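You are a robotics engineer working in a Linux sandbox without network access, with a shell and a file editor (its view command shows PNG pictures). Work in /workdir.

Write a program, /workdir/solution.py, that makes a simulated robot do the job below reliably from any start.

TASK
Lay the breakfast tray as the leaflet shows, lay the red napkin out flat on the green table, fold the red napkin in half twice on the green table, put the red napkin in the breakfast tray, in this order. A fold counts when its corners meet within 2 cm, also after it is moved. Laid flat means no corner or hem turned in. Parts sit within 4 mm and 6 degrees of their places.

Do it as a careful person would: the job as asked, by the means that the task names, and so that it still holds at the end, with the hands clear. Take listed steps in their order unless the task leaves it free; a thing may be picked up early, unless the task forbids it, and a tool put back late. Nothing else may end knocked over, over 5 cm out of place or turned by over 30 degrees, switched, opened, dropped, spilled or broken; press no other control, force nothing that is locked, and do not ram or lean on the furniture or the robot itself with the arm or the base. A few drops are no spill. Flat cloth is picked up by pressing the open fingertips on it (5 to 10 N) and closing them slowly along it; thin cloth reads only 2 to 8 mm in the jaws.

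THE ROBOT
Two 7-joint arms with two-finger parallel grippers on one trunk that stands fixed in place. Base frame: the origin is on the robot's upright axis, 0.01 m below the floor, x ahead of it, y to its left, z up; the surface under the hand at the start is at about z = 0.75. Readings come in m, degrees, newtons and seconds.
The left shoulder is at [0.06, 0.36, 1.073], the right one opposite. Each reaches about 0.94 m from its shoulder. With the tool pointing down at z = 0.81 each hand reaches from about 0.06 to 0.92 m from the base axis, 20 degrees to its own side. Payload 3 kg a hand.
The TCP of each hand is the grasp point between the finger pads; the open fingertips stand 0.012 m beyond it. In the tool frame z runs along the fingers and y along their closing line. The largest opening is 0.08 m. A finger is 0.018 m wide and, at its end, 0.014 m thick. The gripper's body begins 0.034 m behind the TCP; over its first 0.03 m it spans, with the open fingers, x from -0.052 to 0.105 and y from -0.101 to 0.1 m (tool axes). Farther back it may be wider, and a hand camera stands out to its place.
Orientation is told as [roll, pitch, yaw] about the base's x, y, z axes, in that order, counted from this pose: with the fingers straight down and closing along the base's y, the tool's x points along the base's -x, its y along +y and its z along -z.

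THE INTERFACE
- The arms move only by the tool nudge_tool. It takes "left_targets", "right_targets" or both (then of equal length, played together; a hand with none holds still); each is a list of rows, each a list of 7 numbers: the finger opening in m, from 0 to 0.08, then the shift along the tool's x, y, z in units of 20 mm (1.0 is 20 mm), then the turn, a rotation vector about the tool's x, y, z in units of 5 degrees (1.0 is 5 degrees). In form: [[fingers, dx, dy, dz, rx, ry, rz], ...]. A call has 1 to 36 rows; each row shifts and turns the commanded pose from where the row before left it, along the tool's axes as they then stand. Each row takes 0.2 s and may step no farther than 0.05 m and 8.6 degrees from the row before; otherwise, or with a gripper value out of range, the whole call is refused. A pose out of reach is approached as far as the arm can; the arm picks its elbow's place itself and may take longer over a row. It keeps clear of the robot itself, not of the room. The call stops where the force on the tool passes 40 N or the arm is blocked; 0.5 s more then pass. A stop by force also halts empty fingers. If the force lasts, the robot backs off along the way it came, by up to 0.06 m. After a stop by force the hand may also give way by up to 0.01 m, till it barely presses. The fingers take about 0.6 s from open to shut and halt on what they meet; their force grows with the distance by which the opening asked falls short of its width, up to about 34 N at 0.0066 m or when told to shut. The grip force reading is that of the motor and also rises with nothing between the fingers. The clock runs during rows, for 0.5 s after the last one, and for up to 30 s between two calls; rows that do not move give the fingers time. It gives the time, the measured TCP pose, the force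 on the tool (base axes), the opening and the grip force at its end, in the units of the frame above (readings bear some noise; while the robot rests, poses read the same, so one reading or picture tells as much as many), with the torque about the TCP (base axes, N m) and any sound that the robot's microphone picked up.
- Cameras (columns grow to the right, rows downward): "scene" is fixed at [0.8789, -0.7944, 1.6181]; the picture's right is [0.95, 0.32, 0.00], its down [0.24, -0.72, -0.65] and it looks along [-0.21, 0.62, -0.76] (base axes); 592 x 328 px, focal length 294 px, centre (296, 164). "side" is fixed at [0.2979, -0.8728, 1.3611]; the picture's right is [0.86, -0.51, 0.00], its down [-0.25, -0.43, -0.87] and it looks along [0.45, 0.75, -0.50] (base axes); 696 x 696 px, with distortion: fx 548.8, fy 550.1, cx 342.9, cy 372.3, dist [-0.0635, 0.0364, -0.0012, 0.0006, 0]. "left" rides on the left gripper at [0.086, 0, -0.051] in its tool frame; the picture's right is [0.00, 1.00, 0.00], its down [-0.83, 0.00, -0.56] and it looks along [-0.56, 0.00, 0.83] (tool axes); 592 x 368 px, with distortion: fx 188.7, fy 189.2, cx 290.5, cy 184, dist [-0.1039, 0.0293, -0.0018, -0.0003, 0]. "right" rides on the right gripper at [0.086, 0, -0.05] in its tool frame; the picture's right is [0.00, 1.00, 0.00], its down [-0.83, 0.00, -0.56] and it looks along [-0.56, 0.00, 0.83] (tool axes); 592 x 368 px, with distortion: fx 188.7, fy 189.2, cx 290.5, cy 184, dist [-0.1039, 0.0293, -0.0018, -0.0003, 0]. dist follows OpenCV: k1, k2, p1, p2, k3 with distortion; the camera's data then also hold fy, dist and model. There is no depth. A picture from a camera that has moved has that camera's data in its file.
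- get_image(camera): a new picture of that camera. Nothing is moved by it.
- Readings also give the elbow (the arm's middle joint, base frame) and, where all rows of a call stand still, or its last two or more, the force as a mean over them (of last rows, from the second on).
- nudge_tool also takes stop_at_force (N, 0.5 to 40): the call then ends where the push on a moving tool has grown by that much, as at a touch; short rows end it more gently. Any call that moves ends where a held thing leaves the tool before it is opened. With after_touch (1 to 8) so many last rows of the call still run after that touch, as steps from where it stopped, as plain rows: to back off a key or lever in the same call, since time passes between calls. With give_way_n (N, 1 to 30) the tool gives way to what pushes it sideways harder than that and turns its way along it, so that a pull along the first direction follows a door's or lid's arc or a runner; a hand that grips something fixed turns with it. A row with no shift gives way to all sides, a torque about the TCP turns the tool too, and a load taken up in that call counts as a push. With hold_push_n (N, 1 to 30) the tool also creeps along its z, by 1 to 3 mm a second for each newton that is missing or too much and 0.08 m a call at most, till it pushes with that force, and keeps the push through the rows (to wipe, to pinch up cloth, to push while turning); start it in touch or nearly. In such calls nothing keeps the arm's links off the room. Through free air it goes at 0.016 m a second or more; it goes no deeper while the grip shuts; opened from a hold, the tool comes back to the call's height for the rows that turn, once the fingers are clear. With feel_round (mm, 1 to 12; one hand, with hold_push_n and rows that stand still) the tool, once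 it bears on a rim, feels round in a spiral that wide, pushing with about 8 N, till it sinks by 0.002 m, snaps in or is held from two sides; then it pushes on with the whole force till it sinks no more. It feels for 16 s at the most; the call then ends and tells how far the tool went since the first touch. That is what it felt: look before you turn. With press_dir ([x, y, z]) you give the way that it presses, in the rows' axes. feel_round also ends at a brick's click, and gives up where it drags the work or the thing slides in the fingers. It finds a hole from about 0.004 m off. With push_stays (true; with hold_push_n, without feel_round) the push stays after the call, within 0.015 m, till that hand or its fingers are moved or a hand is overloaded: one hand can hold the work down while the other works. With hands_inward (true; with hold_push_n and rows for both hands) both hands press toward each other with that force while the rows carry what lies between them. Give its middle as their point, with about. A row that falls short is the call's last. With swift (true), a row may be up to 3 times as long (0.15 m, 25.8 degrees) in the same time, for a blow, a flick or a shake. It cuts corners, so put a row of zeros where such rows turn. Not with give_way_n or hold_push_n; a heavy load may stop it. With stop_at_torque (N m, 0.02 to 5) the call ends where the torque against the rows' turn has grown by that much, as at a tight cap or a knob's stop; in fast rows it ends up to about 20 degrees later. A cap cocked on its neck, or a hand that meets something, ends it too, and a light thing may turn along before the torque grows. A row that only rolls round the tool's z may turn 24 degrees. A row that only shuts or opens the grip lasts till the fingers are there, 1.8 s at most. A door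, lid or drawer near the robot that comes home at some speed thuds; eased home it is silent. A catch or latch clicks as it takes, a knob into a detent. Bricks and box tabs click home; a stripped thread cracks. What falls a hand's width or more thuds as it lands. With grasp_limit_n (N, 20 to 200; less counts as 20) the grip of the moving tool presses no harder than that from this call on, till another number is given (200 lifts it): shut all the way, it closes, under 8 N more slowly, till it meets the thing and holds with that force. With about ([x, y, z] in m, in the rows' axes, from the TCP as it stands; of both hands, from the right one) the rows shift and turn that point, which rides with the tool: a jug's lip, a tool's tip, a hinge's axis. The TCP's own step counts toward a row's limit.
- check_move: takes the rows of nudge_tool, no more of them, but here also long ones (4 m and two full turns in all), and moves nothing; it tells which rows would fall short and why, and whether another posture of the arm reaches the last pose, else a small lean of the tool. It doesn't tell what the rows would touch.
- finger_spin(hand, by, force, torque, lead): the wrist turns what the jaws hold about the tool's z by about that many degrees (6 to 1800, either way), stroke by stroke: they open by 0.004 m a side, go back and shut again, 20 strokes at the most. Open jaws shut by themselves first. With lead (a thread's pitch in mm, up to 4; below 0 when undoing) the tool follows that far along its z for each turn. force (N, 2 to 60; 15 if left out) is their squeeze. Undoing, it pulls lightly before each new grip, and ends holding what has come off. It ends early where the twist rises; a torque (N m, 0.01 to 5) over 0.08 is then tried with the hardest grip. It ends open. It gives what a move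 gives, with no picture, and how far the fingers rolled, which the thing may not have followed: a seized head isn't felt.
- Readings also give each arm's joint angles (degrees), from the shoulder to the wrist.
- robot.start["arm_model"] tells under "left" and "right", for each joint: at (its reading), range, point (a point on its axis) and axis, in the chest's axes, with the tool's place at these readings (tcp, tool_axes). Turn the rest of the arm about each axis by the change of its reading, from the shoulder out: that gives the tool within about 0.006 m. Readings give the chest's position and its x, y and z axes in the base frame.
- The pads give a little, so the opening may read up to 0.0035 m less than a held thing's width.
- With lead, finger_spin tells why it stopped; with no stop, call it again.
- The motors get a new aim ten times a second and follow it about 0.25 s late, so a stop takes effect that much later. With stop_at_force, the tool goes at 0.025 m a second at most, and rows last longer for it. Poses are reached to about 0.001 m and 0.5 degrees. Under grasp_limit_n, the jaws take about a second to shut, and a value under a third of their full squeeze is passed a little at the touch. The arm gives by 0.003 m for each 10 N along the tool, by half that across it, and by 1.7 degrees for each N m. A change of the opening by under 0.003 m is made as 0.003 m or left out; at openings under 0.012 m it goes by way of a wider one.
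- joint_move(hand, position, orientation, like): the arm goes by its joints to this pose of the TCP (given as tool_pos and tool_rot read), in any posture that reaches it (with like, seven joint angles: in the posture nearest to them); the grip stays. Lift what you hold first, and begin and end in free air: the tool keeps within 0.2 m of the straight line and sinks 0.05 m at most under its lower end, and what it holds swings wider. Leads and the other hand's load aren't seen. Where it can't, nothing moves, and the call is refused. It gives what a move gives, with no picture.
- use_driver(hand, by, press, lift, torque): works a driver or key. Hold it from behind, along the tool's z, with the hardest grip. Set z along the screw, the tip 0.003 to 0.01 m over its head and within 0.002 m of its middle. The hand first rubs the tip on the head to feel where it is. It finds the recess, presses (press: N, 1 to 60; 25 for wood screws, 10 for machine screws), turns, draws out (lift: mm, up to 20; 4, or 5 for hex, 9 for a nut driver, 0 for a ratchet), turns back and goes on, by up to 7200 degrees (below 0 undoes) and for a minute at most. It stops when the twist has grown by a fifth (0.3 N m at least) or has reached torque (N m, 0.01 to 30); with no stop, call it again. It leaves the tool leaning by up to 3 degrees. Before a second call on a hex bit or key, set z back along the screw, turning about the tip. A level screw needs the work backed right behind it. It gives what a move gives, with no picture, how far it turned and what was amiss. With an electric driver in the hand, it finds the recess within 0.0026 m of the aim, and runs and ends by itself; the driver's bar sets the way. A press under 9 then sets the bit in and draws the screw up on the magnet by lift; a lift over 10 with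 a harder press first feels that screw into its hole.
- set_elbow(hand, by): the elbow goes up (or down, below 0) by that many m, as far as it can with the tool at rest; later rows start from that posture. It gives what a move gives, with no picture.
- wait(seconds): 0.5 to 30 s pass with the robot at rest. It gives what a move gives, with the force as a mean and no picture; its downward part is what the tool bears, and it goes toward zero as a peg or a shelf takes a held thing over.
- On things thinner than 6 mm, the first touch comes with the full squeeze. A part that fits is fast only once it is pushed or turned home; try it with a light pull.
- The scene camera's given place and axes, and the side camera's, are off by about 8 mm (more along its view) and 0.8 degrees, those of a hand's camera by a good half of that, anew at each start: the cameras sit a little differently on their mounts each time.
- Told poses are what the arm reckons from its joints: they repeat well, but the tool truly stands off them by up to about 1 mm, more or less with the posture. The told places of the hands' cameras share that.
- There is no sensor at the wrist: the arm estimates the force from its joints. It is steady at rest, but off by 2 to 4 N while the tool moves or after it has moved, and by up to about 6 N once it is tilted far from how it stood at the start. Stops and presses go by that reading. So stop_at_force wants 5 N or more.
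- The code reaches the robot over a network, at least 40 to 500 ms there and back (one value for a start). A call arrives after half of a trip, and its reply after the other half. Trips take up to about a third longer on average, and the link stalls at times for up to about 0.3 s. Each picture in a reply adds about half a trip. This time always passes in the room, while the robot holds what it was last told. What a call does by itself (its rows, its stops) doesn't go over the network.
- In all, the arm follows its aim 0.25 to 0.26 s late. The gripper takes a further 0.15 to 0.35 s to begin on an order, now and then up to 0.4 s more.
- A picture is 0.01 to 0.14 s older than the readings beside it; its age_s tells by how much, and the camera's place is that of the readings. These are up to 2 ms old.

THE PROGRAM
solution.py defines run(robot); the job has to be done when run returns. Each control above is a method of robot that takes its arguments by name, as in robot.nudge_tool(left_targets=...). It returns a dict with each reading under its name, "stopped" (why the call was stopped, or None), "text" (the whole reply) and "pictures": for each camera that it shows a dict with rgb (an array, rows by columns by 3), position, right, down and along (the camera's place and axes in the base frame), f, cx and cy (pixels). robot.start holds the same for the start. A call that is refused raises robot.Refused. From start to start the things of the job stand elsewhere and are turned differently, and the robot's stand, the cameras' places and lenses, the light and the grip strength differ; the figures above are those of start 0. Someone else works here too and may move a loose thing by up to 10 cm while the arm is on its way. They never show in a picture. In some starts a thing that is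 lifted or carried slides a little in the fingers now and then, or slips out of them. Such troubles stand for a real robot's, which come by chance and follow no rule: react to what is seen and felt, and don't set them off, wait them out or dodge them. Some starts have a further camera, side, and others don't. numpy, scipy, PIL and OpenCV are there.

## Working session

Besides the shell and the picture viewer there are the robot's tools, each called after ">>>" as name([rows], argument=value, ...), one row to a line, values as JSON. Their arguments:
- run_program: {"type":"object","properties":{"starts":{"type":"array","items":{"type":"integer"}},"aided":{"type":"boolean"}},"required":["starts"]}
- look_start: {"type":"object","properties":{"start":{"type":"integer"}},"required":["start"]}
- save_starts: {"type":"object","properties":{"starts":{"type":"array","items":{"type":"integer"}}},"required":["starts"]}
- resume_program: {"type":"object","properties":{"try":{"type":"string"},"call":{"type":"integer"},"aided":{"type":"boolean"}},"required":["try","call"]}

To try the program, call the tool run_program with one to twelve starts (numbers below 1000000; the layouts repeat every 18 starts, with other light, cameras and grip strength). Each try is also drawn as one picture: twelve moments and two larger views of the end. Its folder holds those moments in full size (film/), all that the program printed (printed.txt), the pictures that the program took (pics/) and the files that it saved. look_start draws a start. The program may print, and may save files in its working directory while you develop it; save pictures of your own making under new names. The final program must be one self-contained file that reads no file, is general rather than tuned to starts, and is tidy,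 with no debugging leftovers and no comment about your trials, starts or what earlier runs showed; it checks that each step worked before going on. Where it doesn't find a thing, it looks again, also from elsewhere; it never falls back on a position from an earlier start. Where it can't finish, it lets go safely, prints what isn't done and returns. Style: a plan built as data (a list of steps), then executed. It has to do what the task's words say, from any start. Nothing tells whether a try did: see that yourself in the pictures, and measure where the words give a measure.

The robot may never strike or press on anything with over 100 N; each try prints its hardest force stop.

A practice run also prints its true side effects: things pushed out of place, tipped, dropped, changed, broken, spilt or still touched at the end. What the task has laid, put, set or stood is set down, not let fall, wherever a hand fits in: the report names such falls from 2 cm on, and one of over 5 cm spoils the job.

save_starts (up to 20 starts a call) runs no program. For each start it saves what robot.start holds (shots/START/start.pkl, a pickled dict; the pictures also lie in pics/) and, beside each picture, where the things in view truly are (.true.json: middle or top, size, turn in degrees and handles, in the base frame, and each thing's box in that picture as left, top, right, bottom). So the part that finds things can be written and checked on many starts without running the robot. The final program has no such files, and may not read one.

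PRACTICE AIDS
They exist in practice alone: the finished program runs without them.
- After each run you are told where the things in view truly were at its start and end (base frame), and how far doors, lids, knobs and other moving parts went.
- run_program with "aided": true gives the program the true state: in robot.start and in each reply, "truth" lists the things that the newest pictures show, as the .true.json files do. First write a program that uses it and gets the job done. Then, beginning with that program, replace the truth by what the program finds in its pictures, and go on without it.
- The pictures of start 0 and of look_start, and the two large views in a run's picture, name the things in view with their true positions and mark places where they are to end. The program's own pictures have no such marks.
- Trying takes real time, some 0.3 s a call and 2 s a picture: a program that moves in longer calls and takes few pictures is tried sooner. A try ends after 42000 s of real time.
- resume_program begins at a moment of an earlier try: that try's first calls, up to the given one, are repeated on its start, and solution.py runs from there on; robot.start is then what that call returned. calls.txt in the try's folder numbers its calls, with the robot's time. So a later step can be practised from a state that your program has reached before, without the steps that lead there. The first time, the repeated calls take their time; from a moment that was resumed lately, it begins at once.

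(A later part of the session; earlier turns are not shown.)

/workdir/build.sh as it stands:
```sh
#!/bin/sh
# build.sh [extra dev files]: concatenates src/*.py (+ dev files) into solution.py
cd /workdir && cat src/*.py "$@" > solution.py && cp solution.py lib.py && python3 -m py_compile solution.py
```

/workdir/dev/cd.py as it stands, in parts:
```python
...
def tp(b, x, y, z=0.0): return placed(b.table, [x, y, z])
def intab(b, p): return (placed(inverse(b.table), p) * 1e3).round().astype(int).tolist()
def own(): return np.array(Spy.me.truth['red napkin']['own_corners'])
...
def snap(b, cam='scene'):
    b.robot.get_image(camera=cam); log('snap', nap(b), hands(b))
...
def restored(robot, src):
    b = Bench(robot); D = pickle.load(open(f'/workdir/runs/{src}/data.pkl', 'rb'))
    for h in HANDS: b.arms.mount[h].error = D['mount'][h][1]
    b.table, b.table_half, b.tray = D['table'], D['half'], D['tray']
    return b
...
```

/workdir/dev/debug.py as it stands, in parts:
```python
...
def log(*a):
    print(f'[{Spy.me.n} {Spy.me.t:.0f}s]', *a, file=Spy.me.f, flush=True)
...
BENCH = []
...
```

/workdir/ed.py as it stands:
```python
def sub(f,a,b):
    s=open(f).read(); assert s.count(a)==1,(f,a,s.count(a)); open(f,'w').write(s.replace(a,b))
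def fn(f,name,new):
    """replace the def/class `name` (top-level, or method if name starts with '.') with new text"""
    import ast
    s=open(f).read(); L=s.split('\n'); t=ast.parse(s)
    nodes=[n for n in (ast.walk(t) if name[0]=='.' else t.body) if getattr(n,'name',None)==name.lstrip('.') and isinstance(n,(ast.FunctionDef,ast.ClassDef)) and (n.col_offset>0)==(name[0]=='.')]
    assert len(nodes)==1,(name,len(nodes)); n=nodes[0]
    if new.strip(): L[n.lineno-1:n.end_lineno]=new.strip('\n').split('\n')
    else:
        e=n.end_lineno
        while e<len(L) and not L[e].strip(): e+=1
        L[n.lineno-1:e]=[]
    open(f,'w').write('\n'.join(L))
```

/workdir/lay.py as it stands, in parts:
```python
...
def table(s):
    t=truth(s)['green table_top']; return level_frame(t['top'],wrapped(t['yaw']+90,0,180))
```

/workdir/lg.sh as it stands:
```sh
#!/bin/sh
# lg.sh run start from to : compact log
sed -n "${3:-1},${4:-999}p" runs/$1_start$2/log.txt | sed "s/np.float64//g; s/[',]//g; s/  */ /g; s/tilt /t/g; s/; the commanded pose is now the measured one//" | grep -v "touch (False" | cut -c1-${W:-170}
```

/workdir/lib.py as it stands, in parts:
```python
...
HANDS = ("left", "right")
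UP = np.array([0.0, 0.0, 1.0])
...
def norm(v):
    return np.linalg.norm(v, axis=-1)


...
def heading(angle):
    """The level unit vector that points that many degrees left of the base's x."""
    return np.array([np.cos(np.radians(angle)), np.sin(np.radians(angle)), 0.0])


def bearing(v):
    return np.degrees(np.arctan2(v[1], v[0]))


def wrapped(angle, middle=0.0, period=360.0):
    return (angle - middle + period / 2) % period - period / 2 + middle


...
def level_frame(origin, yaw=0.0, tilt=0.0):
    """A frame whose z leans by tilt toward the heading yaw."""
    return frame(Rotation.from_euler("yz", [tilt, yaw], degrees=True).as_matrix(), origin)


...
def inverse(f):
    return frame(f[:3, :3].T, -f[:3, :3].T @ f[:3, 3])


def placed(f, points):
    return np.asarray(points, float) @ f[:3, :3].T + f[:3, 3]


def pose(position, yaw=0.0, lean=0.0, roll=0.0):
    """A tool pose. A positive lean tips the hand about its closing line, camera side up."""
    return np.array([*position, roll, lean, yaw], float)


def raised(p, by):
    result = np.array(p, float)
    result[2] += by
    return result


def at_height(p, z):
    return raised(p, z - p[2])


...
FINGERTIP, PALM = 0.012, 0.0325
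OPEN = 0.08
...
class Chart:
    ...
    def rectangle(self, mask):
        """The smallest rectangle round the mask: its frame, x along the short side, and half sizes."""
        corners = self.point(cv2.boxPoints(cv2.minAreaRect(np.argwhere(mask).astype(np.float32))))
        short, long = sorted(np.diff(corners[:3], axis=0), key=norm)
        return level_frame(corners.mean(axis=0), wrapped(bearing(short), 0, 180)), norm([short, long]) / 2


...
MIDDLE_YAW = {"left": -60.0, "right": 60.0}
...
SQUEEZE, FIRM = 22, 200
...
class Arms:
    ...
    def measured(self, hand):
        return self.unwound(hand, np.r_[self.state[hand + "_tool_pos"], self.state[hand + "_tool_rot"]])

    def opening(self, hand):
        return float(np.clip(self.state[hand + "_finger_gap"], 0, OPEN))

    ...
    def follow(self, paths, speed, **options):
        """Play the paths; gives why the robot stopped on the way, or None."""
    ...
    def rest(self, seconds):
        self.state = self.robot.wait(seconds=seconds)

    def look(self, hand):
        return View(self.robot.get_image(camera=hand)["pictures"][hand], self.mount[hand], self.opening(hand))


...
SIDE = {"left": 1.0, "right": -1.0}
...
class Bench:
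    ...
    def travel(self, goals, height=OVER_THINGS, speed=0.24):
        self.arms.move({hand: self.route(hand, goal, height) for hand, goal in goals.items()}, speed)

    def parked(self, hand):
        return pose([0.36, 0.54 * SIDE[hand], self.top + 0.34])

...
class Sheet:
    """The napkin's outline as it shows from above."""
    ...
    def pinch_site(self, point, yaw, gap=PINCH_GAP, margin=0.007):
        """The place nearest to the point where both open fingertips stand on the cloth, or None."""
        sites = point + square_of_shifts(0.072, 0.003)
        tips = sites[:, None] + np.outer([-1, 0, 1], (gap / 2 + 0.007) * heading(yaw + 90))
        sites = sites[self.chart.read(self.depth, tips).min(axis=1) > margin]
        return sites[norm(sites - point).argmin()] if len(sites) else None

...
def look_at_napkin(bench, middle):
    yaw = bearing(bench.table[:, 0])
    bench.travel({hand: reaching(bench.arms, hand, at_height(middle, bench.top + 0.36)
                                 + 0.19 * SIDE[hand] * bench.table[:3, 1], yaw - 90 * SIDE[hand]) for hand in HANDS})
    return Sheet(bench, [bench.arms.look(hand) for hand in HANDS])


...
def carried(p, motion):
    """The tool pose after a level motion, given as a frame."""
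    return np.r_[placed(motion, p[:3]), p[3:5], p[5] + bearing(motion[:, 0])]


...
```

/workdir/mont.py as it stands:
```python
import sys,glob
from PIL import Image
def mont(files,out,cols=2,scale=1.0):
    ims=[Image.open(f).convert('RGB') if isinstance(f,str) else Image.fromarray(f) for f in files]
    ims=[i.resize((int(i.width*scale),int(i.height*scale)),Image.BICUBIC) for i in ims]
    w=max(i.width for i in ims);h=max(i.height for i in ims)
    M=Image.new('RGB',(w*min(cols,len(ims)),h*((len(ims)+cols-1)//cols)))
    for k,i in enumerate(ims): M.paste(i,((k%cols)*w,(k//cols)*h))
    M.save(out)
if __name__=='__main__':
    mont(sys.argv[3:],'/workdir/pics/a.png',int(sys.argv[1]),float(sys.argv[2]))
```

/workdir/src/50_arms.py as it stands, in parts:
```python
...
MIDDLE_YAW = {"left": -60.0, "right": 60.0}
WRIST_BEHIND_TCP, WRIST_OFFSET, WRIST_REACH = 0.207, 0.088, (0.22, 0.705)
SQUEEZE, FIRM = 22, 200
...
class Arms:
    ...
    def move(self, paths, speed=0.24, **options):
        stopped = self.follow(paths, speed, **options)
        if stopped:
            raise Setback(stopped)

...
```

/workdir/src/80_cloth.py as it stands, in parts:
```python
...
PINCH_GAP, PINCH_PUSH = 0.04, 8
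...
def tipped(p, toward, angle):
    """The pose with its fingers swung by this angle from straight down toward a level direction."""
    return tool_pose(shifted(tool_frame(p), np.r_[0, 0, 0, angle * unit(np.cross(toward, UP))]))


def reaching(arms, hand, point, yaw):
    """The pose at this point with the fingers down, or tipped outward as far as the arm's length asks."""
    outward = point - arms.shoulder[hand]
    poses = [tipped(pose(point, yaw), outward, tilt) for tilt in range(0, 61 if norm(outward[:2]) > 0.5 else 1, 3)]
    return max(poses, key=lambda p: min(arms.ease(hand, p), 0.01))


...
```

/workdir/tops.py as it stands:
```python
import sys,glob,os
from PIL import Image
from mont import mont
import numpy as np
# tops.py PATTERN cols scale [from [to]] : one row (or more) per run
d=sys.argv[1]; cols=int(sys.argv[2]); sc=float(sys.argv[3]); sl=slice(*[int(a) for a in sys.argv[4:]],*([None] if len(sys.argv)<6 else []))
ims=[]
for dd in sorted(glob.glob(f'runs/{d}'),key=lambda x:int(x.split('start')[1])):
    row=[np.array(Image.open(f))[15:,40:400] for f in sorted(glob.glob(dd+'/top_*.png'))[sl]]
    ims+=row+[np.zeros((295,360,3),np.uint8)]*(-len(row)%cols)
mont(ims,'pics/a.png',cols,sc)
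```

View /workdir/pics/a.png

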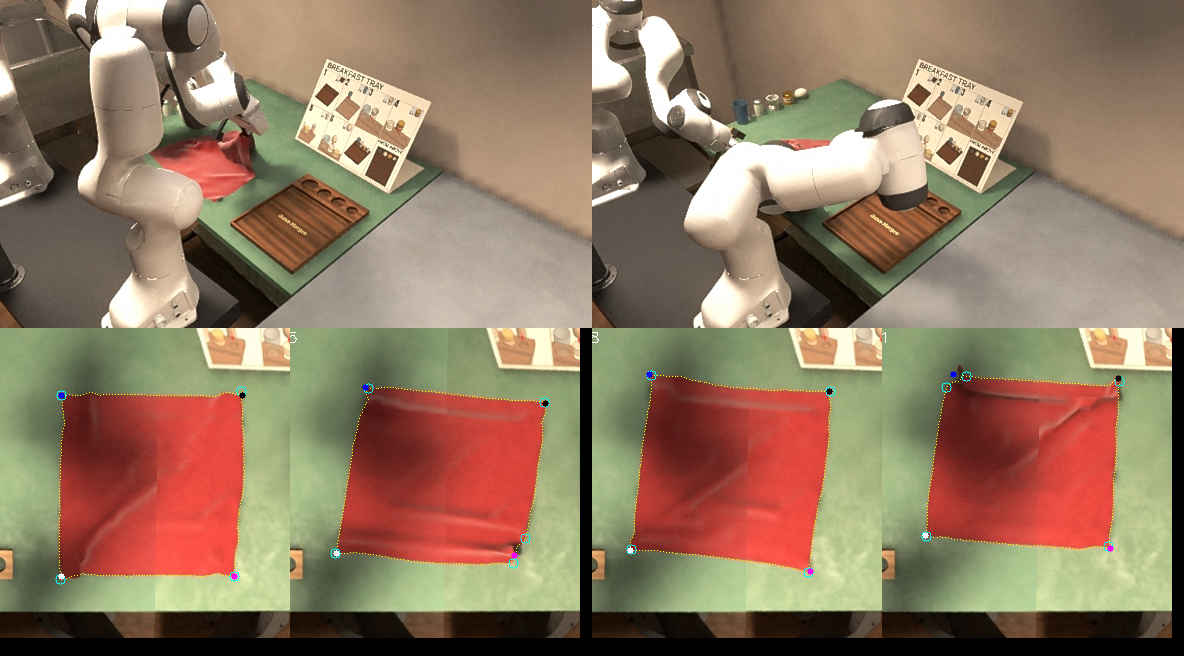

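```bash
cd /workdir
cat > dev/x.py <<'E'
def sweep(a, inner, g0, g1, rows, pause, **o):
    T = {h + '_targets': [[g0, 0, 0, 0, 0, 0, 0]] * pause + [[float(g), 0, float(sd * (g0 - g1) / 2 / rows / .02), 0, 0, 0, 0] for g in np.linspace(g0, g1, rows + 1)[1:]] for h, sd in inner.items()}
    a.state = a.robot.nudge_tool(**T, **o); a.gap.update(dict.fromkeys(inner, g1))
    for h in inner: a.aim[h] = a.measured(h)
@spied
def run(robot):
    b = restored(robot, '015_start8')
    a = b.arms; Y = bearing(b.table[:, 0]); M = tp(b, -.14, .1); ex, ey = b.table[:3, 0], b.table[:3, 1]
    rng = np.random.default_rng(int(robot.start.get('time_s', 0) * 10))
    for k in range(16):
        s = look_at_napkin(b, M); sx = (-1) ** k
        gap, push, margin, rows = (float(rng.choice(v)) for v in ([.04, .05], [8], [.009], [12]))
        G = {}; ang = {}
        for h in HANDS:
            c = s.edge[(s.edge @ (sx * ex + SIDE[h] * ey)).argmax()]; ang[h] = int(rng.choice([0, 0, 45])) if k < 12 else 90; yaw = wrapped(Y + ang[h] * sx * SIDE[h], MIDDLE_YAW[h] / 2, 180)
            G[h] = pose(at_height(s.pinch_site(c, yaw, gap, margin), b.top + FINGERTIP), yaw)
        inner = {h: np.sign((s.middle - G[h][:3]) @ heading(G[h][5] + 90)) if ang[h] != 45 else np.sign(-SIDE[h] * ey @ heading(G[h][5] + 90)) for h in HANDS}
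        a.gap.update(dict.fromkeys(HANDS, gap))
        a.follow({h: [raised(G[h], .025)] for h in HANDS}, .24)
        a.follow({h: [raised(G[h], .005)] for h in HANDS}, .025, stop_at_force=7)
        sweep(a, inner, gap, 0., int(rows), 7, hold_push_n=push, grasp_limit_n=FIRM)
        a.follow({h: [raised(a.aim[h], .025)] for h in HANDS}, .05)
        for h in HANDS: log('T', h[0], sx, gap, ang[h], round(a.opening(h) * 1e3, 1))
        a.follow({h: [raised(a.aim[h], -.022)] for h in HANDS}, .02, stop_at_force=7)
        sweep(a, inner, 0., gap + .006, 10, 5, hold_push_n=5)
        a.follow({h: [raised(a.aim[h], .025)] for h in HANDS}, .05); a.gap.update(dict.fromkeys(HANDS, OPEN))
    for r in (.36, .33, .31, .29, .27, .25, .45):
        for z in (.13, .03):
            q = a.follow({h: [pose(at_height(a.shoulder[h] + r * heading(-45 * SIDE[h]), b.top + z), -45 * SIDE[h])] for h in HANDS}, .1)
            log('R', r, z, [(np.round(a.state[h + '_elbow'], 2).tolist(), round(a.state[h + '_joint angles'][3])) for h in HANDS])
E
./build.sh dev/debug.py dev/cd.py dev/x.py && python -c "import solution"
```

```text
(no output)
```

>>> resume_program(try="015_start8", call=98, aided=true)

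```text
start 8: the program ran to its end; ended at 594 s after 177 calls; force stops 2, the hardest at 54 N; side effects: none; picture: runs/018_start8/film.png
truly, at the start (base frame, m): blue juice glass middle [0.684, 0.289, 0.785], turned -95.0 degrees; white egg cup middle [0.555, 0.289, 0.77], turned -84.0 degrees; small honey jar middle [0.484, 0.188, 0.767], turned -155.0 degrees; salt shaker middle [0.777, 0.237, 0.776], turned 175.0 degrees; white egg middle [0.412, 0.022, 0.764], turned 4.0 degrees; red napkin middle [0.546, -0.047, 0.766], its own corners [[0.501, 0.039, 0.745], [0.456, -0.044, 0.751], [0.526, -0.077, 0.787], [0.648, -0.014, 0.745]], 27% lying open; green table top [0.648, -0.122, 0.744], turned -95.0 degrees; breakfast tray top [0.435, -0.429, 0.75], turned -95.0 degrees; breakfast tray middle [0.469, -0.432, 0.753], turned -95.0 degrees; egg rest middle [0.435, 0.309, 0.751], turned -95.0 degrees; breakfast tray leaflet middle [0.852, -0.369, 0.877], turned -97.0 degrees
truly, at the end (base frame, m): blue juice glass middle [0.524, 0.355, 0.785], turned -80.0 degrees; white egg cup middle [0.663, 0.343, 0.77], turned -69.0 degrees; small honey jar middle [0.733, 0.336, 0.767], turned -141.0 degrees; salt shaker middle [0.598, 0.352, 0.776], turned -172.0 degrees; white egg middle [0.797, 0.331, 0.764], turned 84.0 degrees; red napkin middle [0.522, 0.005, 0.746], its own corners [[0.418, 0.24, 0.745], [0.743, 0.103, 0.745], [0.618, -0.233, 0.745], [0.313, -0.103, 0.745]], 91% lying open; green table top [0.648, -0.122, 0.744], turned -95.0 degrees; breakfast tray top [0.435, -0.429, 0.75], turned -95.0 degrees; egg rest middle [0.435, 0.309, 0.751], turned -95.0 degrees; breakfast tray middle [0.469, -0.432, 0.753], turned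 -95.0 degrees
```

```bash
cd /workdir && W=130 ./lg.sh 018 8 | grep -v -e sheet -e "held thing" | sed 's/^[^]]*] T //; s/\.0\b//g' | paste - - ; python tops.py '018_*' 6 0.7
```

```text
l 1 0.04 0 1.5	r 1 0.04 0 1.9
l -1 0.04 0 1.9	r -1 0.04 0 1.9
l 1 0.05 0 2.2	r 1 0.05 45 2.2
l -1 0.05 0 2.2	r -1 0.05 0 2.2
l 1 0.05 45 0	r 1 0.05 0 2.2
l -1 0.05 45 2.2	r -1 0.05 0 2.2
l 1 0.05 45 0	r 1 0.05 0 1.9
l -1 0.05 0 2.2	r -1 0.05 45 2.2
l 1 0.05 0 1.9	r 1 0.05 45 2.2
l -1 0.05 45 1.9	r -1 0.05 45 1.9
l 1 0.05 45 0	r 1 0.05 45 2.2
l -1 0.05 0 0	r -1 0.05 45 1.5
l 1 0.05 90 2.2	r 1 0.05 90 2.2
l -1 0.05 90 2.2	r -1 0.05 90 1.9
l 1 0.05 90 2.2	r 1 0.05 90 2.2
l -1 0.04 90 1.9	r -1 0.04 90 2.2
[164 572s] R 0.36 0.13 [([0.09 0.33 1.4] 163) ([0.1 -0.34 1.4] 163)]	[165 575s] R 0.36 0.03 [([0.17 0.24 1.36] 161) ([0.15 -0.22 1.35] 160)]
[166 577s] R 0.33 0.13 [([0.08 0.36 1.4] 168) ([0.09 -0.38 1.4] 168)]	[167 578s] R 0.33 0.03 [([0.16 0.25 1.36] 165) ([0.14 -0.23 1.36] 164)]
[168 581s] R 0.31 0.13 [([0.06 0.37 1.4] 172) ([0.1 -0.41 1.39] 172)]	[169 582s] R 0.31 0.03 [([0.15 0.25 1.37] 168) ([0.13 -0.22 1.36] 165)]
[170 585s] R 0.29 0.13 [([0.1 0.45 1.38] 174) ([0.1 -0.45 1.38] 174)]	[171 586s] ! nudge_tool [left hand out of reach approached as far as the arm can: row 4 (row 4: joint 4 at its end (1 is at the sh
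[171 586s] R 0.29 0.03 [([0.13 0.32 1.39] 174) ([0.13 -0.32 1.39] 174)]	[172 588s] ! nudge_tool ["left hand out of reach approached as far as the arm can: row 3 (row 3: the arm would meet the robots bod
[172 588s] R 0.27 0.13 [([0.14 0.43 1.38] 174) ([0.14 -0.43 1.38] 174)]	[173 589s] ! nudge_tool ["left hand out of reach approached as far as the arm can: row 1 (row 1: the arm would meet the robots bod
[173 589s] R 0.27 0.03 [([0.14 0.43 1.38] 174) ([0.14 -0.43 1.38] 174)]	[174 590s] ! nudge_tool ["left hand out of reach approached as far as the arm can: row 1 (row 1: the arm would meet the robots bod
[174 590s] R 0.25 0.13 [([0.14 0.43 1.38] 174) ([0.14 -0.43 1.38] 174)]	[175 591s] ! nudge_tool ["left hand out of reach approached as far as the arm can: row 1 (row 1: the arm would meet the robots bod
[175 591s] R 0.25 0.03 [([0.14 0.43 1.38] 174) ([0.14 -0.43 1.38] 174)]	[176 593s] ! nudge_tool [stopped in row 9 (right hand): the force on the tool passed its limit at 47 N (the readings are from afte
[176 593s] R 0.45 0.13 [([0.17 0.35 1.38] 155) ([0.17 -0.35 1.38] 155)]	[177 594s] ! nudge_tool [stopped in row 4 (right hand): the force on the tool passed its limit at 54 N (the readings are from afte
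[177 594s] R 0.45 0.03 [([0.23 0.36 1.35] 151) ([0.23 -0.36 1.35] 151)]	[177 594s] END real 882
```

View /workdir/pics/a.png

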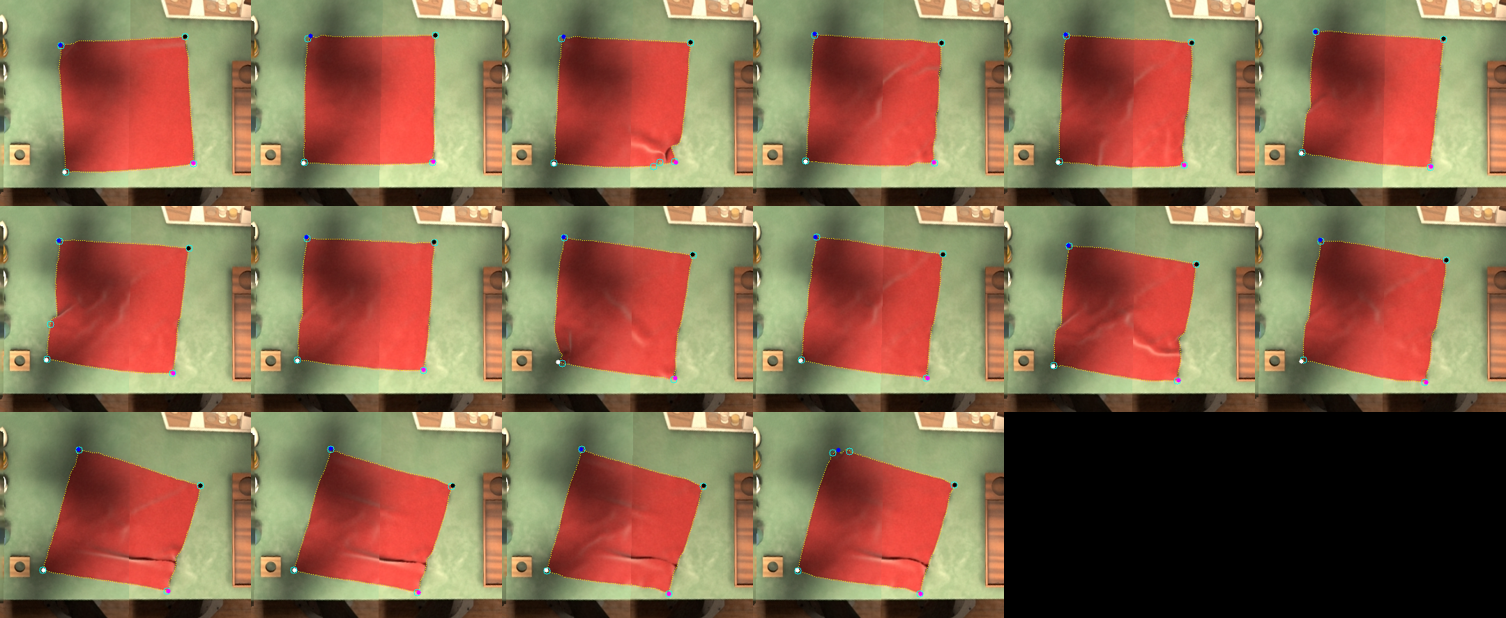

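```bash
cd /workdir
python - <<'E'
from ed import *
sub('src/50_arms.py','(0.22, 0.705)','(0.23, 0.705)')
fn('src/50_arms.py','.jaws','''
    def jaws(self, gaps, rows=1, pause=0, slides=None, **options):
        """After a pause of rows, bring the fingers of these hands to these openings over so many rows,
        while the hands slide that far along their closing lines."""
        targets = {}
        for hand, gap in gaps.items():
            table = np.zeros((pause + rows, 7))
            table[:, 0] = np.r_[[self.gap[hand]] * pause, np.linspace(self.opening(hand), gap, rows + 1)[1:]]
            table[pause:, 2] = slides[hand] / rows / 0.02 if slides else 0
            targets[hand + "_targets"] = table.tolist()
        self.state = self.robot.nudge_tool(**targets, **options)
        self.gap.update(gaps)
        self.aim.update({hand: self.measured(hand) for hand in slides or ()})
''')
fn('src/80_cloth.py','pinch','''
def pinch(bench, grips, inner, gap=PINCH_GAP, push=PINCH_PUSH):
    """Press the open fingertips on the cloth in these poses and close them slowly."""
    arms = bench.arms
    arms.gap.update(dict.fromkeys(grips, gap))
    arms.move({hand: [reaching(arms, hand, at_height(arms.aim[hand][:3], bench.top + 0.3), p[5])]
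               for hand, p in grips.items()})
    bench.travel({hand: raised(grips[hand], 0.04) if hand in grips else bench.parked(hand) for hand in HANDS})
    arms.follow({hand: [raised(p, 0.004)] for hand, p in grips.items()}, 0.025, stop_at_force=7)
    arms.jaws(dict.fromkeys(grips, 0.0), 12, 7, {hand: inner[hand] * gap / 2 for hand in grips},
              hold_push_n=push, grasp_limit_n=FIRM)
    arms.follow({hand: [raised(arms.aim[hand], 0.02)] for hand in grips}, 0.05)
''')
E
cat > dev/fx.py <<'E'
def miss(pairs):
    o = own(); return [((o[i] - o[j]) @ BENCH[-1].table[:3, :3] * 1e3).round().astype(int).tolist() for i, j in pairs]
def fold(b, s, grips, line, way, tilt=0, rise=.9, short=0., z=.03, speed=.12, gap=.04, push=8, back=.03, sym=False):
    a = b.arms; inner = {h: np.sign((s.middle - g[:3]) @ heading(g[5] + 90)) * (not sym) for h, g in grips.items()}
    pinch(b, grips, inner, gap, push)
    paths = {}
    for h in grips:
        g = a.aim[h]; L = 2 * (line - g[:3]) @ way - short
        paths[h] = [tipped(pose(at_height(g[:3], b.top + z) + way * L * (1 - np.cos(t)) / 2 + UP * rise * (L / 2 - .02) * np.sin(t) ** 1.3, g[5]), -way, tilt * t / np.pi) for t in np.linspace(0, 3.1415, 9)[1:]]
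    a.move({h: p[:4] for h, p in paths.items()}, speed); snap(b, 'side')
    a.move({h: p[4:] for h, p in paths.items()}, speed); snap(b, list(grips)[0])
    a.jaws(dict.fromkeys(grips, .04), 5); snap(b, list(grips)[0])
    a.move({h: [a.aim[h] + np.r_[way * back + UP * .01, 0, 0, 0], pose(raised(a.aim[h], .1)[:3] + way * back, grips[h][5])] for h in grips}, .08); a.gap.update(dict.fromkeys(grips, OPEN))
E
cat > dev/x.py <<'E'
@spied
def run(robot):
    b = restored(robot, '015_start8')
    a = b.arms; Y = bearing(b.table[:, 0]); M = tp(b, -.14, .1); ex, ey = b.table[:3, 0], b.table[:3, 1]
    s = look_at_napkin(b, M); F, half = s.chart.rectangle(s.mask); y = wrapped(bearing(F[:, 0]), Y, 90); F = level_frame(F[:3, 3], y); log(half)
    fold(b, s, {h: pose(placed(F, [-.168, .146 * SIDE[h], .009]), y) for h in HANDS}, F[:3, 3], F[:3, 0], back=.015)
    s = look_at_napkin(b, M); F, half = s.chart.rectangle(s.mask); log('FOLD1', miss([(0, 1), (3, 2)]), half); y = bearing(F[:, 0])
    fold(b, s, {'left': pose(placed(F, [.0, .165, .011]), y - 90)}, F[:3, 3], -F[:3, 1], sym=True, gap=.05)
    s = look_at_napkin(b, M); F, half = s.chart.rectangle(s.mask); log('FOLD2', miss([(0, 2), (1, 2), (3, 2)]), half)
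E
./build.sh dev/debug.py dev/cd.py dev/fx.py dev/x.py && python -c "import solution"
cat > fv.py <<'E'
import sys,glob,numpy as np
from PIL import Image
from mont import mont
d=glob.glob(f'runs/{sys.argv[1]}*')[0]; P=sorted(glob.glob(d+'/pics/*.png'),key=lambda f:int(f.split('/')[-1].split('_')[0])); T=sorted(glob.glob(d+'/top_*'))
ims=[];k=1
for i,f in enumerate(P):
    if 'side' in f and i>3:
        ims+=[np.array(Image.open(f))[130:430,180:540,:3]]+[np.array(Image.open(g))[30:330,110:470,:3] for g in P[i+1:i+3]]+[np.array(Image.open(T[min(k,len(T)-1)]))[10:,40:400]];k+=1
mont(ims,'pics/a.png',4)
E
```

```text
(no output)
```

>>> resume_program(try="015_start8", call=98, aided=true)

```text
start 8: the program ran to its end; ended at 264 s after 29 calls; force stops 0; side effects: none; picture: runs/019_start8/film.png
truly, at the start (base frame, m): blue juice glass middle [0.684, 0.289, 0.785], turned -95.0 degrees; white egg cup middle [0.555, 0.289, 0.77], turned -84.0 degrees; small honey jar middle [0.484, 0.188, 0.767], turned -155.0 degrees; salt shaker middle [0.777, 0.237, 0.776], turned 175.0 degrees; white egg middle [0.412, 0.022, 0.764], turned 4.0 degrees; red napkin middle [0.546, -0.047, 0.766], its own corners [[0.501, 0.039, 0.745], [0.456, -0.044, 0.751], [0.526, -0.077, 0.787], [0.648, -0.014, 0.745]], 27% lying open; green table top [0.648, -0.122, 0.744], turned -95.0 degrees; breakfast tray top [0.435, -0.429, 0.75], turned -95.0 degrees; breakfast tray middle [0.469, -0.432, 0.753], turned -95.0 degrees; egg rest middle [0.435, 0.309, 0.751], turned -95.0 degrees; breakfast tray leaflet middle [0.852, -0.369, 0.877], turned -97.0 degrees
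truly, at the end (base frame, m): blue juice glass middle [0.524, 0.355, 0.785], turned -80.0 degrees; white egg cup middle [0.663, 0.343, 0.77], turned -69.0 degrees; small honey jar middle [0.733, 0.336, 0.767], turned -141.0 degrees; salt shaker middle [0.598, 0.352, 0.776], turned -172.0 degrees; white egg middle [0.797, 0.331, 0.764], turned 84.0 degrees; red napkin middle [0.673, -0.012, 0.748], its own corners [[0.678, 0.153, 0.751], [0.715, 0.177, 0.745], [0.721, -0.193, 0.745], [0.711, -0.195, 0.747]], 44% lying open; green table top [0.648, -0.122, 0.744], turned -95.0 degrees; breakfast tray top [0.435, -0.429, 0.75], turned -95.0 degrees; breakfast tray leaflet middle [0.852, -0.369, 0.877], turned -97.0 degrees; breakfast tray middle [0.469, -0.432, 0.753], turned -95.0 degrees; egg boiler leaflet middle [0.755, 0.089, 0.542], turned -95.0 degrees
ap=.05)
    ~~~~^^^^^^^^^^^^^^^^^^^^^^^^^^^^^^^^^^^^^^^^^^^^^^^^^^^^^^^^^^^^^^^^^^^^^^^^^^^^^^^^^^^^^^^^^^^^^^^^^^^
  File "solution.py", line 1460, in fold
    a.move({h: p[4:] for h, p in paths.items()}, speed); snap(b, list(grips)[0])
    ~~~~~~^^^^^^^^^^^^^^^^^^^^^^^^^^^^^^^^^^^^^^^^^^^^^
  File "solution.py", line 699, in move
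    raise Setback(stopped)
<run_path>.Setback: the arm fell short
```

```bash
cd /workdir && W=120 ./lg.sh 019 8 | sed 's/\.0\b//g'; python fv.py 019
```

```text
[6 212s] sheet 1.055 ([[-307 281 6] [58 293 1] [82 -65 1] [-280 -89 1]] 0.99 11)
[6 212s] [0.1865 0.1901]
[11 226s] pinch [(l [-288 221 31] 1.9 [1 -1 -0]) (r [-272 -31 31] 1.5 [0 -1 -1])]
[13 229s] snap ([[-154 256 150] [37 300 1] [76 -64 1] [-94 -56 135]] 0.5 165) [(l [-119 231 164] 1.9 [-1 -1 1]) (r
[15 233s] snap ([[10 263 16] [39 303 1] [78 -64 1] [67 -47 12]] 0.43 39) [(l [48 241 29] 1.9 [0 1 1]) (r [62 -11 3
[17 235s] snap ([[11 276 10] [39 304 1] [78 -64 1] [68 -67 3]] 0.45 22) [(l [48 242 29] 40.3 [-0 1 1]) (r [62 -11 
[21 242s] sheet 0.467 ([[11 276 8] [39 304 1] [78 -64 1] [68 -67 3]] 0.45 22)
[21 242s] FOLD1 [[-28 -28 7] [-10 -3 2]] [0.0872 0.1866]
[25 257s] ! nudge_tool [stopped in row 17 (left hand): the held thing left the tool]
[26 258s] pinch [(l [6 280 34] 0 [0 -1 -1]) (r [-250 -442 340] 79.9 [-0 1 2])]
[28 261s] snap ([[3 278 7] [37 305 1] [78 -63 1] [68 -66 3]] 0.44 21) [(l [18 115 160] 0 [1 -0 -1]) (r [-250 -44
[29 264s] ! nudge_tool [left hand out of reach approached as far as the arm can: row 9 (row 9: the arm is stretched; sho
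[29 264s] Traceback (most recent call last):
 File "solution.py" line 1361 in run
 try: fn(spy)
 ~~^^^^^
 File "solution.py" line 1470 in run
 fold(b s {left: pose(placed(F [ .165 .011]) y - 90)} F[:3 3] -F[:3 1] sym=True gap=.05)
 ~~~~^^^^^^^^^^^^^^^^^^^^^^^^^^^^^^^^^^^^^^^^^^^^^^^^^^^^^^^^^^^^^^^^^^^^^^^^^^^^^^^^^^^^^^^^^^^^^^^^^^^
 File "solution.py" line 1460 in fold
 a.move({h: p[4:] for h p in paths.items()} speed); snap(b list(grips)[0])
 ~~~~~~^^^^^^^^^^^^^^^^^^^^^^^^^^^^^^^^^^^^^^^^^^^^^
 File "solution.py" line 699 in move
 raise Setback(stopped)
<run_path>.Setback: the arm fell short

[29 264s] END real 120
```

View /workdir/pics/a.png

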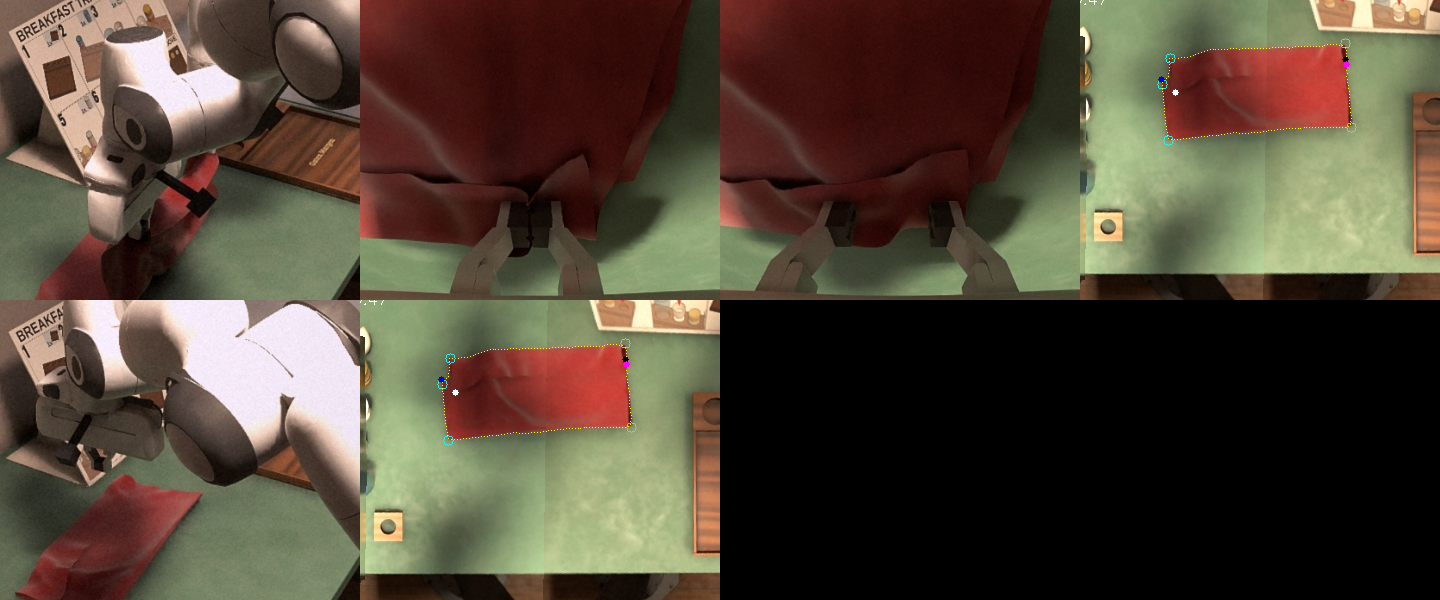

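```bash
cd /workdir
cat > dev/fx.py <<'E'
def miss(pairs):
    o = own(); return [((o[i] - o[j]) @ BENCH[-1].table[:3, :3] * 1e3).round().astype(int).tolist() for i, j in pairs]
def hang_fold(b, s, grips, E, G, gap=.04, push=8, L=.362, lead=.08):
    """E: frame at the middle of the held edge, x outward; G: the same frame where it is to end"""
    a = b.arms; inner = {h: np.sign((s.middle - g[:3]) @ heading(g[5] + 90)) for h, g in grips.items()}
    pinch(b, grips, inner, gap, push)
    held = {h: carried(at_height(a.aim[h], b.top), inverse(E)) for h in grips}; inset = -np.mean([p[0] for p in held.values()])
    def at(F, x, z): 
        P = {h: carried(p + [x, 0, z, 0, 0, 0], F) for h, p in held.items()}
        return {h: reaching(a, h, p[:3], p[5]) for h, p in P.items()}
    def go(*stops, speed=.15, **o): return a.follow({h: [q[h] for q in stops] for h in grips}, speed, **o)
    H = L - inset + FINGERTIP
    go(at(E, -.05, .15), at(G, inset + lead, H + .04)); a.rest(1.5); snap(b, 'side')
    go(at(G, inset + lead / 2, H), at(G, inset - .05, H - .05), at(G, inset - L / 2 - .01, H - L / 2 + .01), speed=.1)
    v = [a.look(h) for h in grips]; s2 = Sheet(b, v); loc = placed(inverse(G), s2.edge); W = max(abs(placed(inverse(E), s.edge)[:, 1]))
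    ok = (loc[:, 0] > -.1) & (abs(loc[:, 1]) < W + .06)
    c = [s2.edge[np.where(ok, loc @ [1, sd * .6, 0], -9).argmax()] for sd in (1, -1)]
    c = [min([q.point for q in s2.corners if norm(q.point - p) < .015] or [p], key=lambda q: norm(q - p)) for p in c]
    T = level_frame(at_height((c[0] + c[1]) / 2, b.top), bearing(c[0] - c[1]) - 90); log('seen', intab(b, c), (placed(inverse(G), c) * 1e3).round().tolist())
    go(at(T, inset - L / 2 + .02, H - L / 2 - .01), at(T, -.02, .055), at(T, 0, .035), speed=.1); snap(b, list(grips)[0])
    go(at(T, 0, .019), speed=.02, stop_at_force=6)
    a.jaws(dict.fromkeys(grips, gap + .006), 10, 5, {h: -inner[h] * (gap + .006) / 2 for h in grips}, hold_push_n=4)
    a.follow({h: [raised(a.aim[h], .04)] for h in grips}, .05); snap(b, list(grips)[0]); a.gap.update(dict.fromkeys(grips, OPEN))
E
cat > dev/x.py <<'E'
@spied
def run(robot):
    b = restored(robot, '015_start8')
    a = b.arms; Y = bearing(b.table[:, 0]); M = tp(b, -.14, .1); ex, ey = b.table[:3, 0], b.table[:3, 1]
    s = look_at_napkin(b, M); F, half = s.chart.rectangle(s.mask); y = wrapped(bearing(F[:, 0]), Y, 90); F = level_frame(at_height(F[:3, 3], b.top), y); log(half)
    c = [s.edge[(placed(inverse(F), s.edge) @ [-1, sd, 0]).argmax()] for sd in (1, -1)]; c = [min([q.point for q in s.corners], key=lambda q: norm(q - p)) for p in c]
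    y = bearing(c[0] - c[1]) - 90; E = level_frame(at_height((c[0] + c[1]) / 2, b.top), y + 180); W = norm(c[0] - c[1]) / 2
    hang_fold(b, s, {h: pose(placed(E, [-.038, -(W - .014) * SIDE[h], .012]), y - 90 * SIDE[h]) for h in HANDS}, E, level_frame(tp(b, -.24, .1), Y + 180))
    s = look_at_napkin(b, M); F, half = s.chart.rectangle(s.mask); log('FOLD1', miss([(0, 1), (3, 2)]), half); y = bearing(F[:, 0])
    E = level_frame(at_height(placed(F, [0, half[1] - .003, 0]), b.top), y + 90)
    hang_fold(b, s, {'left': pose(placed(E, [-.05, 0, .014]), y - 90)}, E, level_frame(tp(b, -.14, .12), Y + 90), gap=.05)
    s = look_at_napkin(b, M); F, half = s.chart.rectangle(s.mask); log('FOLD2', miss([(0, 2), (1, 2), (3, 2)]), half)
E
./build.sh dev/debug.py dev/cd.py dev/fx.py dev/x.py && python -c "import solution"
cat > fv.py <<'E'
import sys,glob,numpy as np
from PIL import Image
from mont import mont
d=glob.glob(f'runs/{sys.argv[1]}*')[0]; P=sorted(glob.glob(d+'/pics/*.png'),key=lambda f:int(f.split('/')[-1].split('_')[0])); T=sorted(glob.glob(d+'/top_*'))
ims=[];k=2
for i,f in enumerate(P):
    if 'side' in f and i>3:
        ims+=[np.array(Image.open(f).resize((400,400)))[:300,30:390,:3]]+[np.array(Image.open(g))[30:330,110:470,:3] for g in [q for q in P[i+1:] if q[-8:]==P[i+1][-8:]][1:3]]+[np.array(Image.open(T[min(k,len(T)-1)]))[10:,40:400]];k+=2
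mont(ims,'pics/a.png',4)
E
```

```text
(no output)
```

>>> resume_program(try="015_start8", call=98, aided=true)

```text
start 8: the program ran to its end; ended at 289 s after 45 calls; force stops 0; side effects: none; picture: runs/020_start8/film.png
truly, at the start (base frame, m): blue juice glass middle [0.684, 0.289, 0.785], turned -95.0 degrees; white egg cup middle [0.555, 0.289, 0.77], turned -84.0 degrees; small honey jar middle [0.484, 0.188, 0.767], turned -155.0 degrees; salt shaker middle [0.777, 0.237, 0.776], turned 175.0 degrees; white egg middle [0.412, 0.022, 0.764], turned 4.0 degrees; red napkin middle [0.546, -0.047, 0.766], its own corners [[0.501, 0.039, 0.745], [0.456, -0.044, 0.751], [0.526, -0.077, 0.787], [0.648, -0.014, 0.745]], 27% lying open; green table top [0.648, -0.122, 0.744], turned -95.0 degrees; breakfast tray top [0.435, -0.429, 0.75], turned -95.0 degrees; breakfast tray middle [0.469, -0.432, 0.753], turned -95.0 degrees; egg rest middle [0.435, 0.309, 0.751], turned -95.0 degrees; breakfast tray leaflet middle [0.852, -0.369, 0.877], turned -97.0 degrees
truly, at the end (base frame, m): blue juice glass middle [0.524, 0.355, 0.785], turned -80.0 degrees; white egg cup middle [0.663, 0.343, 0.77], turned -69.0 degrees; small honey jar middle [0.733, 0.336, 0.767], turned -141.0 degrees; salt shaker middle [0.598, 0.352, 0.776], turned -172.0 degrees; white egg middle [0.797, 0.331, 0.764], turned 84.0 degrees; red napkin middle [0.537, -0.094, 0.756], its own corners [[0.494, -0.097, 0.748], [0.502, -0.026, 0.761], [0.552, 0.047, 0.745], [0.572, -0.042, 0.745]], 20% lying open; green table top [0.648, -0.122, 0.744], turned -95.0 degrees; breakfast tray top [0.435, -0.429, 0.75], turned -95.0 degrees; egg rest middle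 [0.435, 0.309, 0.751], turned -95.0 degrees; breakfast tray middle [0.469, -0.432, 0.753], turned -95.0 degrees
```

```bash
cd /workdir && W=120 ./lg.sh 020 8 | sed 's/\.0\b//g'; python fv.py 020
```

```text
[6 212s] sheet 1.055 ([[-307 281 6] [58 293 1] [82 -65 1] [-280 -89 1]] 0.99 11)
[6 212s] [0.1865 0.1901]
[11 225s] pinch [(l [-247 268 30] 2.2 [0 -2 -1]) (r [-224 -72 31] 1.5 [0 -1 1])]
[14 231s] snap ([[-324 287 325] [-326 279 29] [-311 -83 24] [-348 -44 320]] 0.08 362) [(l [-320 271 357] 2.2 [1 -0 -
[17 235s] sheet 0.61 ([[-54 287 114] [-292 278 1] [-296 -83 1] [-74 -43 109]] 0.69 150)
[17 235s] seen [[-294 -82 3] [-291 278 3]] [[54 182 3] [51 -178 3]]
[19 240s] snap ([[-237 285 4] [-291 278 1] [-298 -83 1] [-264 -48 2]] 0.5 41) [(l [-233 268 35] 2.2 [0 -1 -0]) (r 
[23 246s] snap ([[-243 282 2] [-292 278 1] [-299 -84 1] [-267 -54 2]] 0.5 36) [(l [-257 269 61] 45.9 [0 -2 -0]) (r
[26 250s] sheet 0.53 ([[-243 282 2] [-292 278 1] [-299 -84 1] [-267 -54 2]] 0.5 36)
[26 250s] FOLD1 [[49 4 1] [32 30 1]] [0.0955 0.1872]
[31 264s] pinch [(l [-175 231 31] 1.9 [1 -1 -1]) (r [-250 -442 340] 79.9 [0 1 -0])]
[34 269s] snap ([[-118 244 278] [-111 246 92] [-89 151 1] [-88 113 84]] 0.09 369) [(l [-116 201 365] 1.9 [-0 -1 -2
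[36 274s] sheet 0.216 ([[-134 -23 68] [-136 111 18] [-103 163 1] [-81 89 1]] 0.2 159)
[36 274s] seen [[-182 52 3] [-51 52 3]] [[-68 42 3] [-68 -89 3]]
[38 277s] snap ([[-110 0 7] [-132 92 16] [-113 163 1] [-79 73 1]] 0.2 57) [(l [-91 3 36] 1.9 [1 -1 1]) (r [-250 -4
[42 285s] snap ([[-157 12 4] [-156 83 17] [-113 160 1] [-85 74 1]] 0.2 59) [(l [-119 3 56] 55.5 [0 -2 -1]) (r [-25
[45 289s] sheet 0.198 ([[-157 12 4] [-156 83 17] [-113 160 1] [-85 74 1]] 0.2 59)
[45 289s] FOLD2 [[-44 -149 3] [-43 -77 16] [28 -87 0]] [0.069 0.122]
[45 289s] END real 149
```

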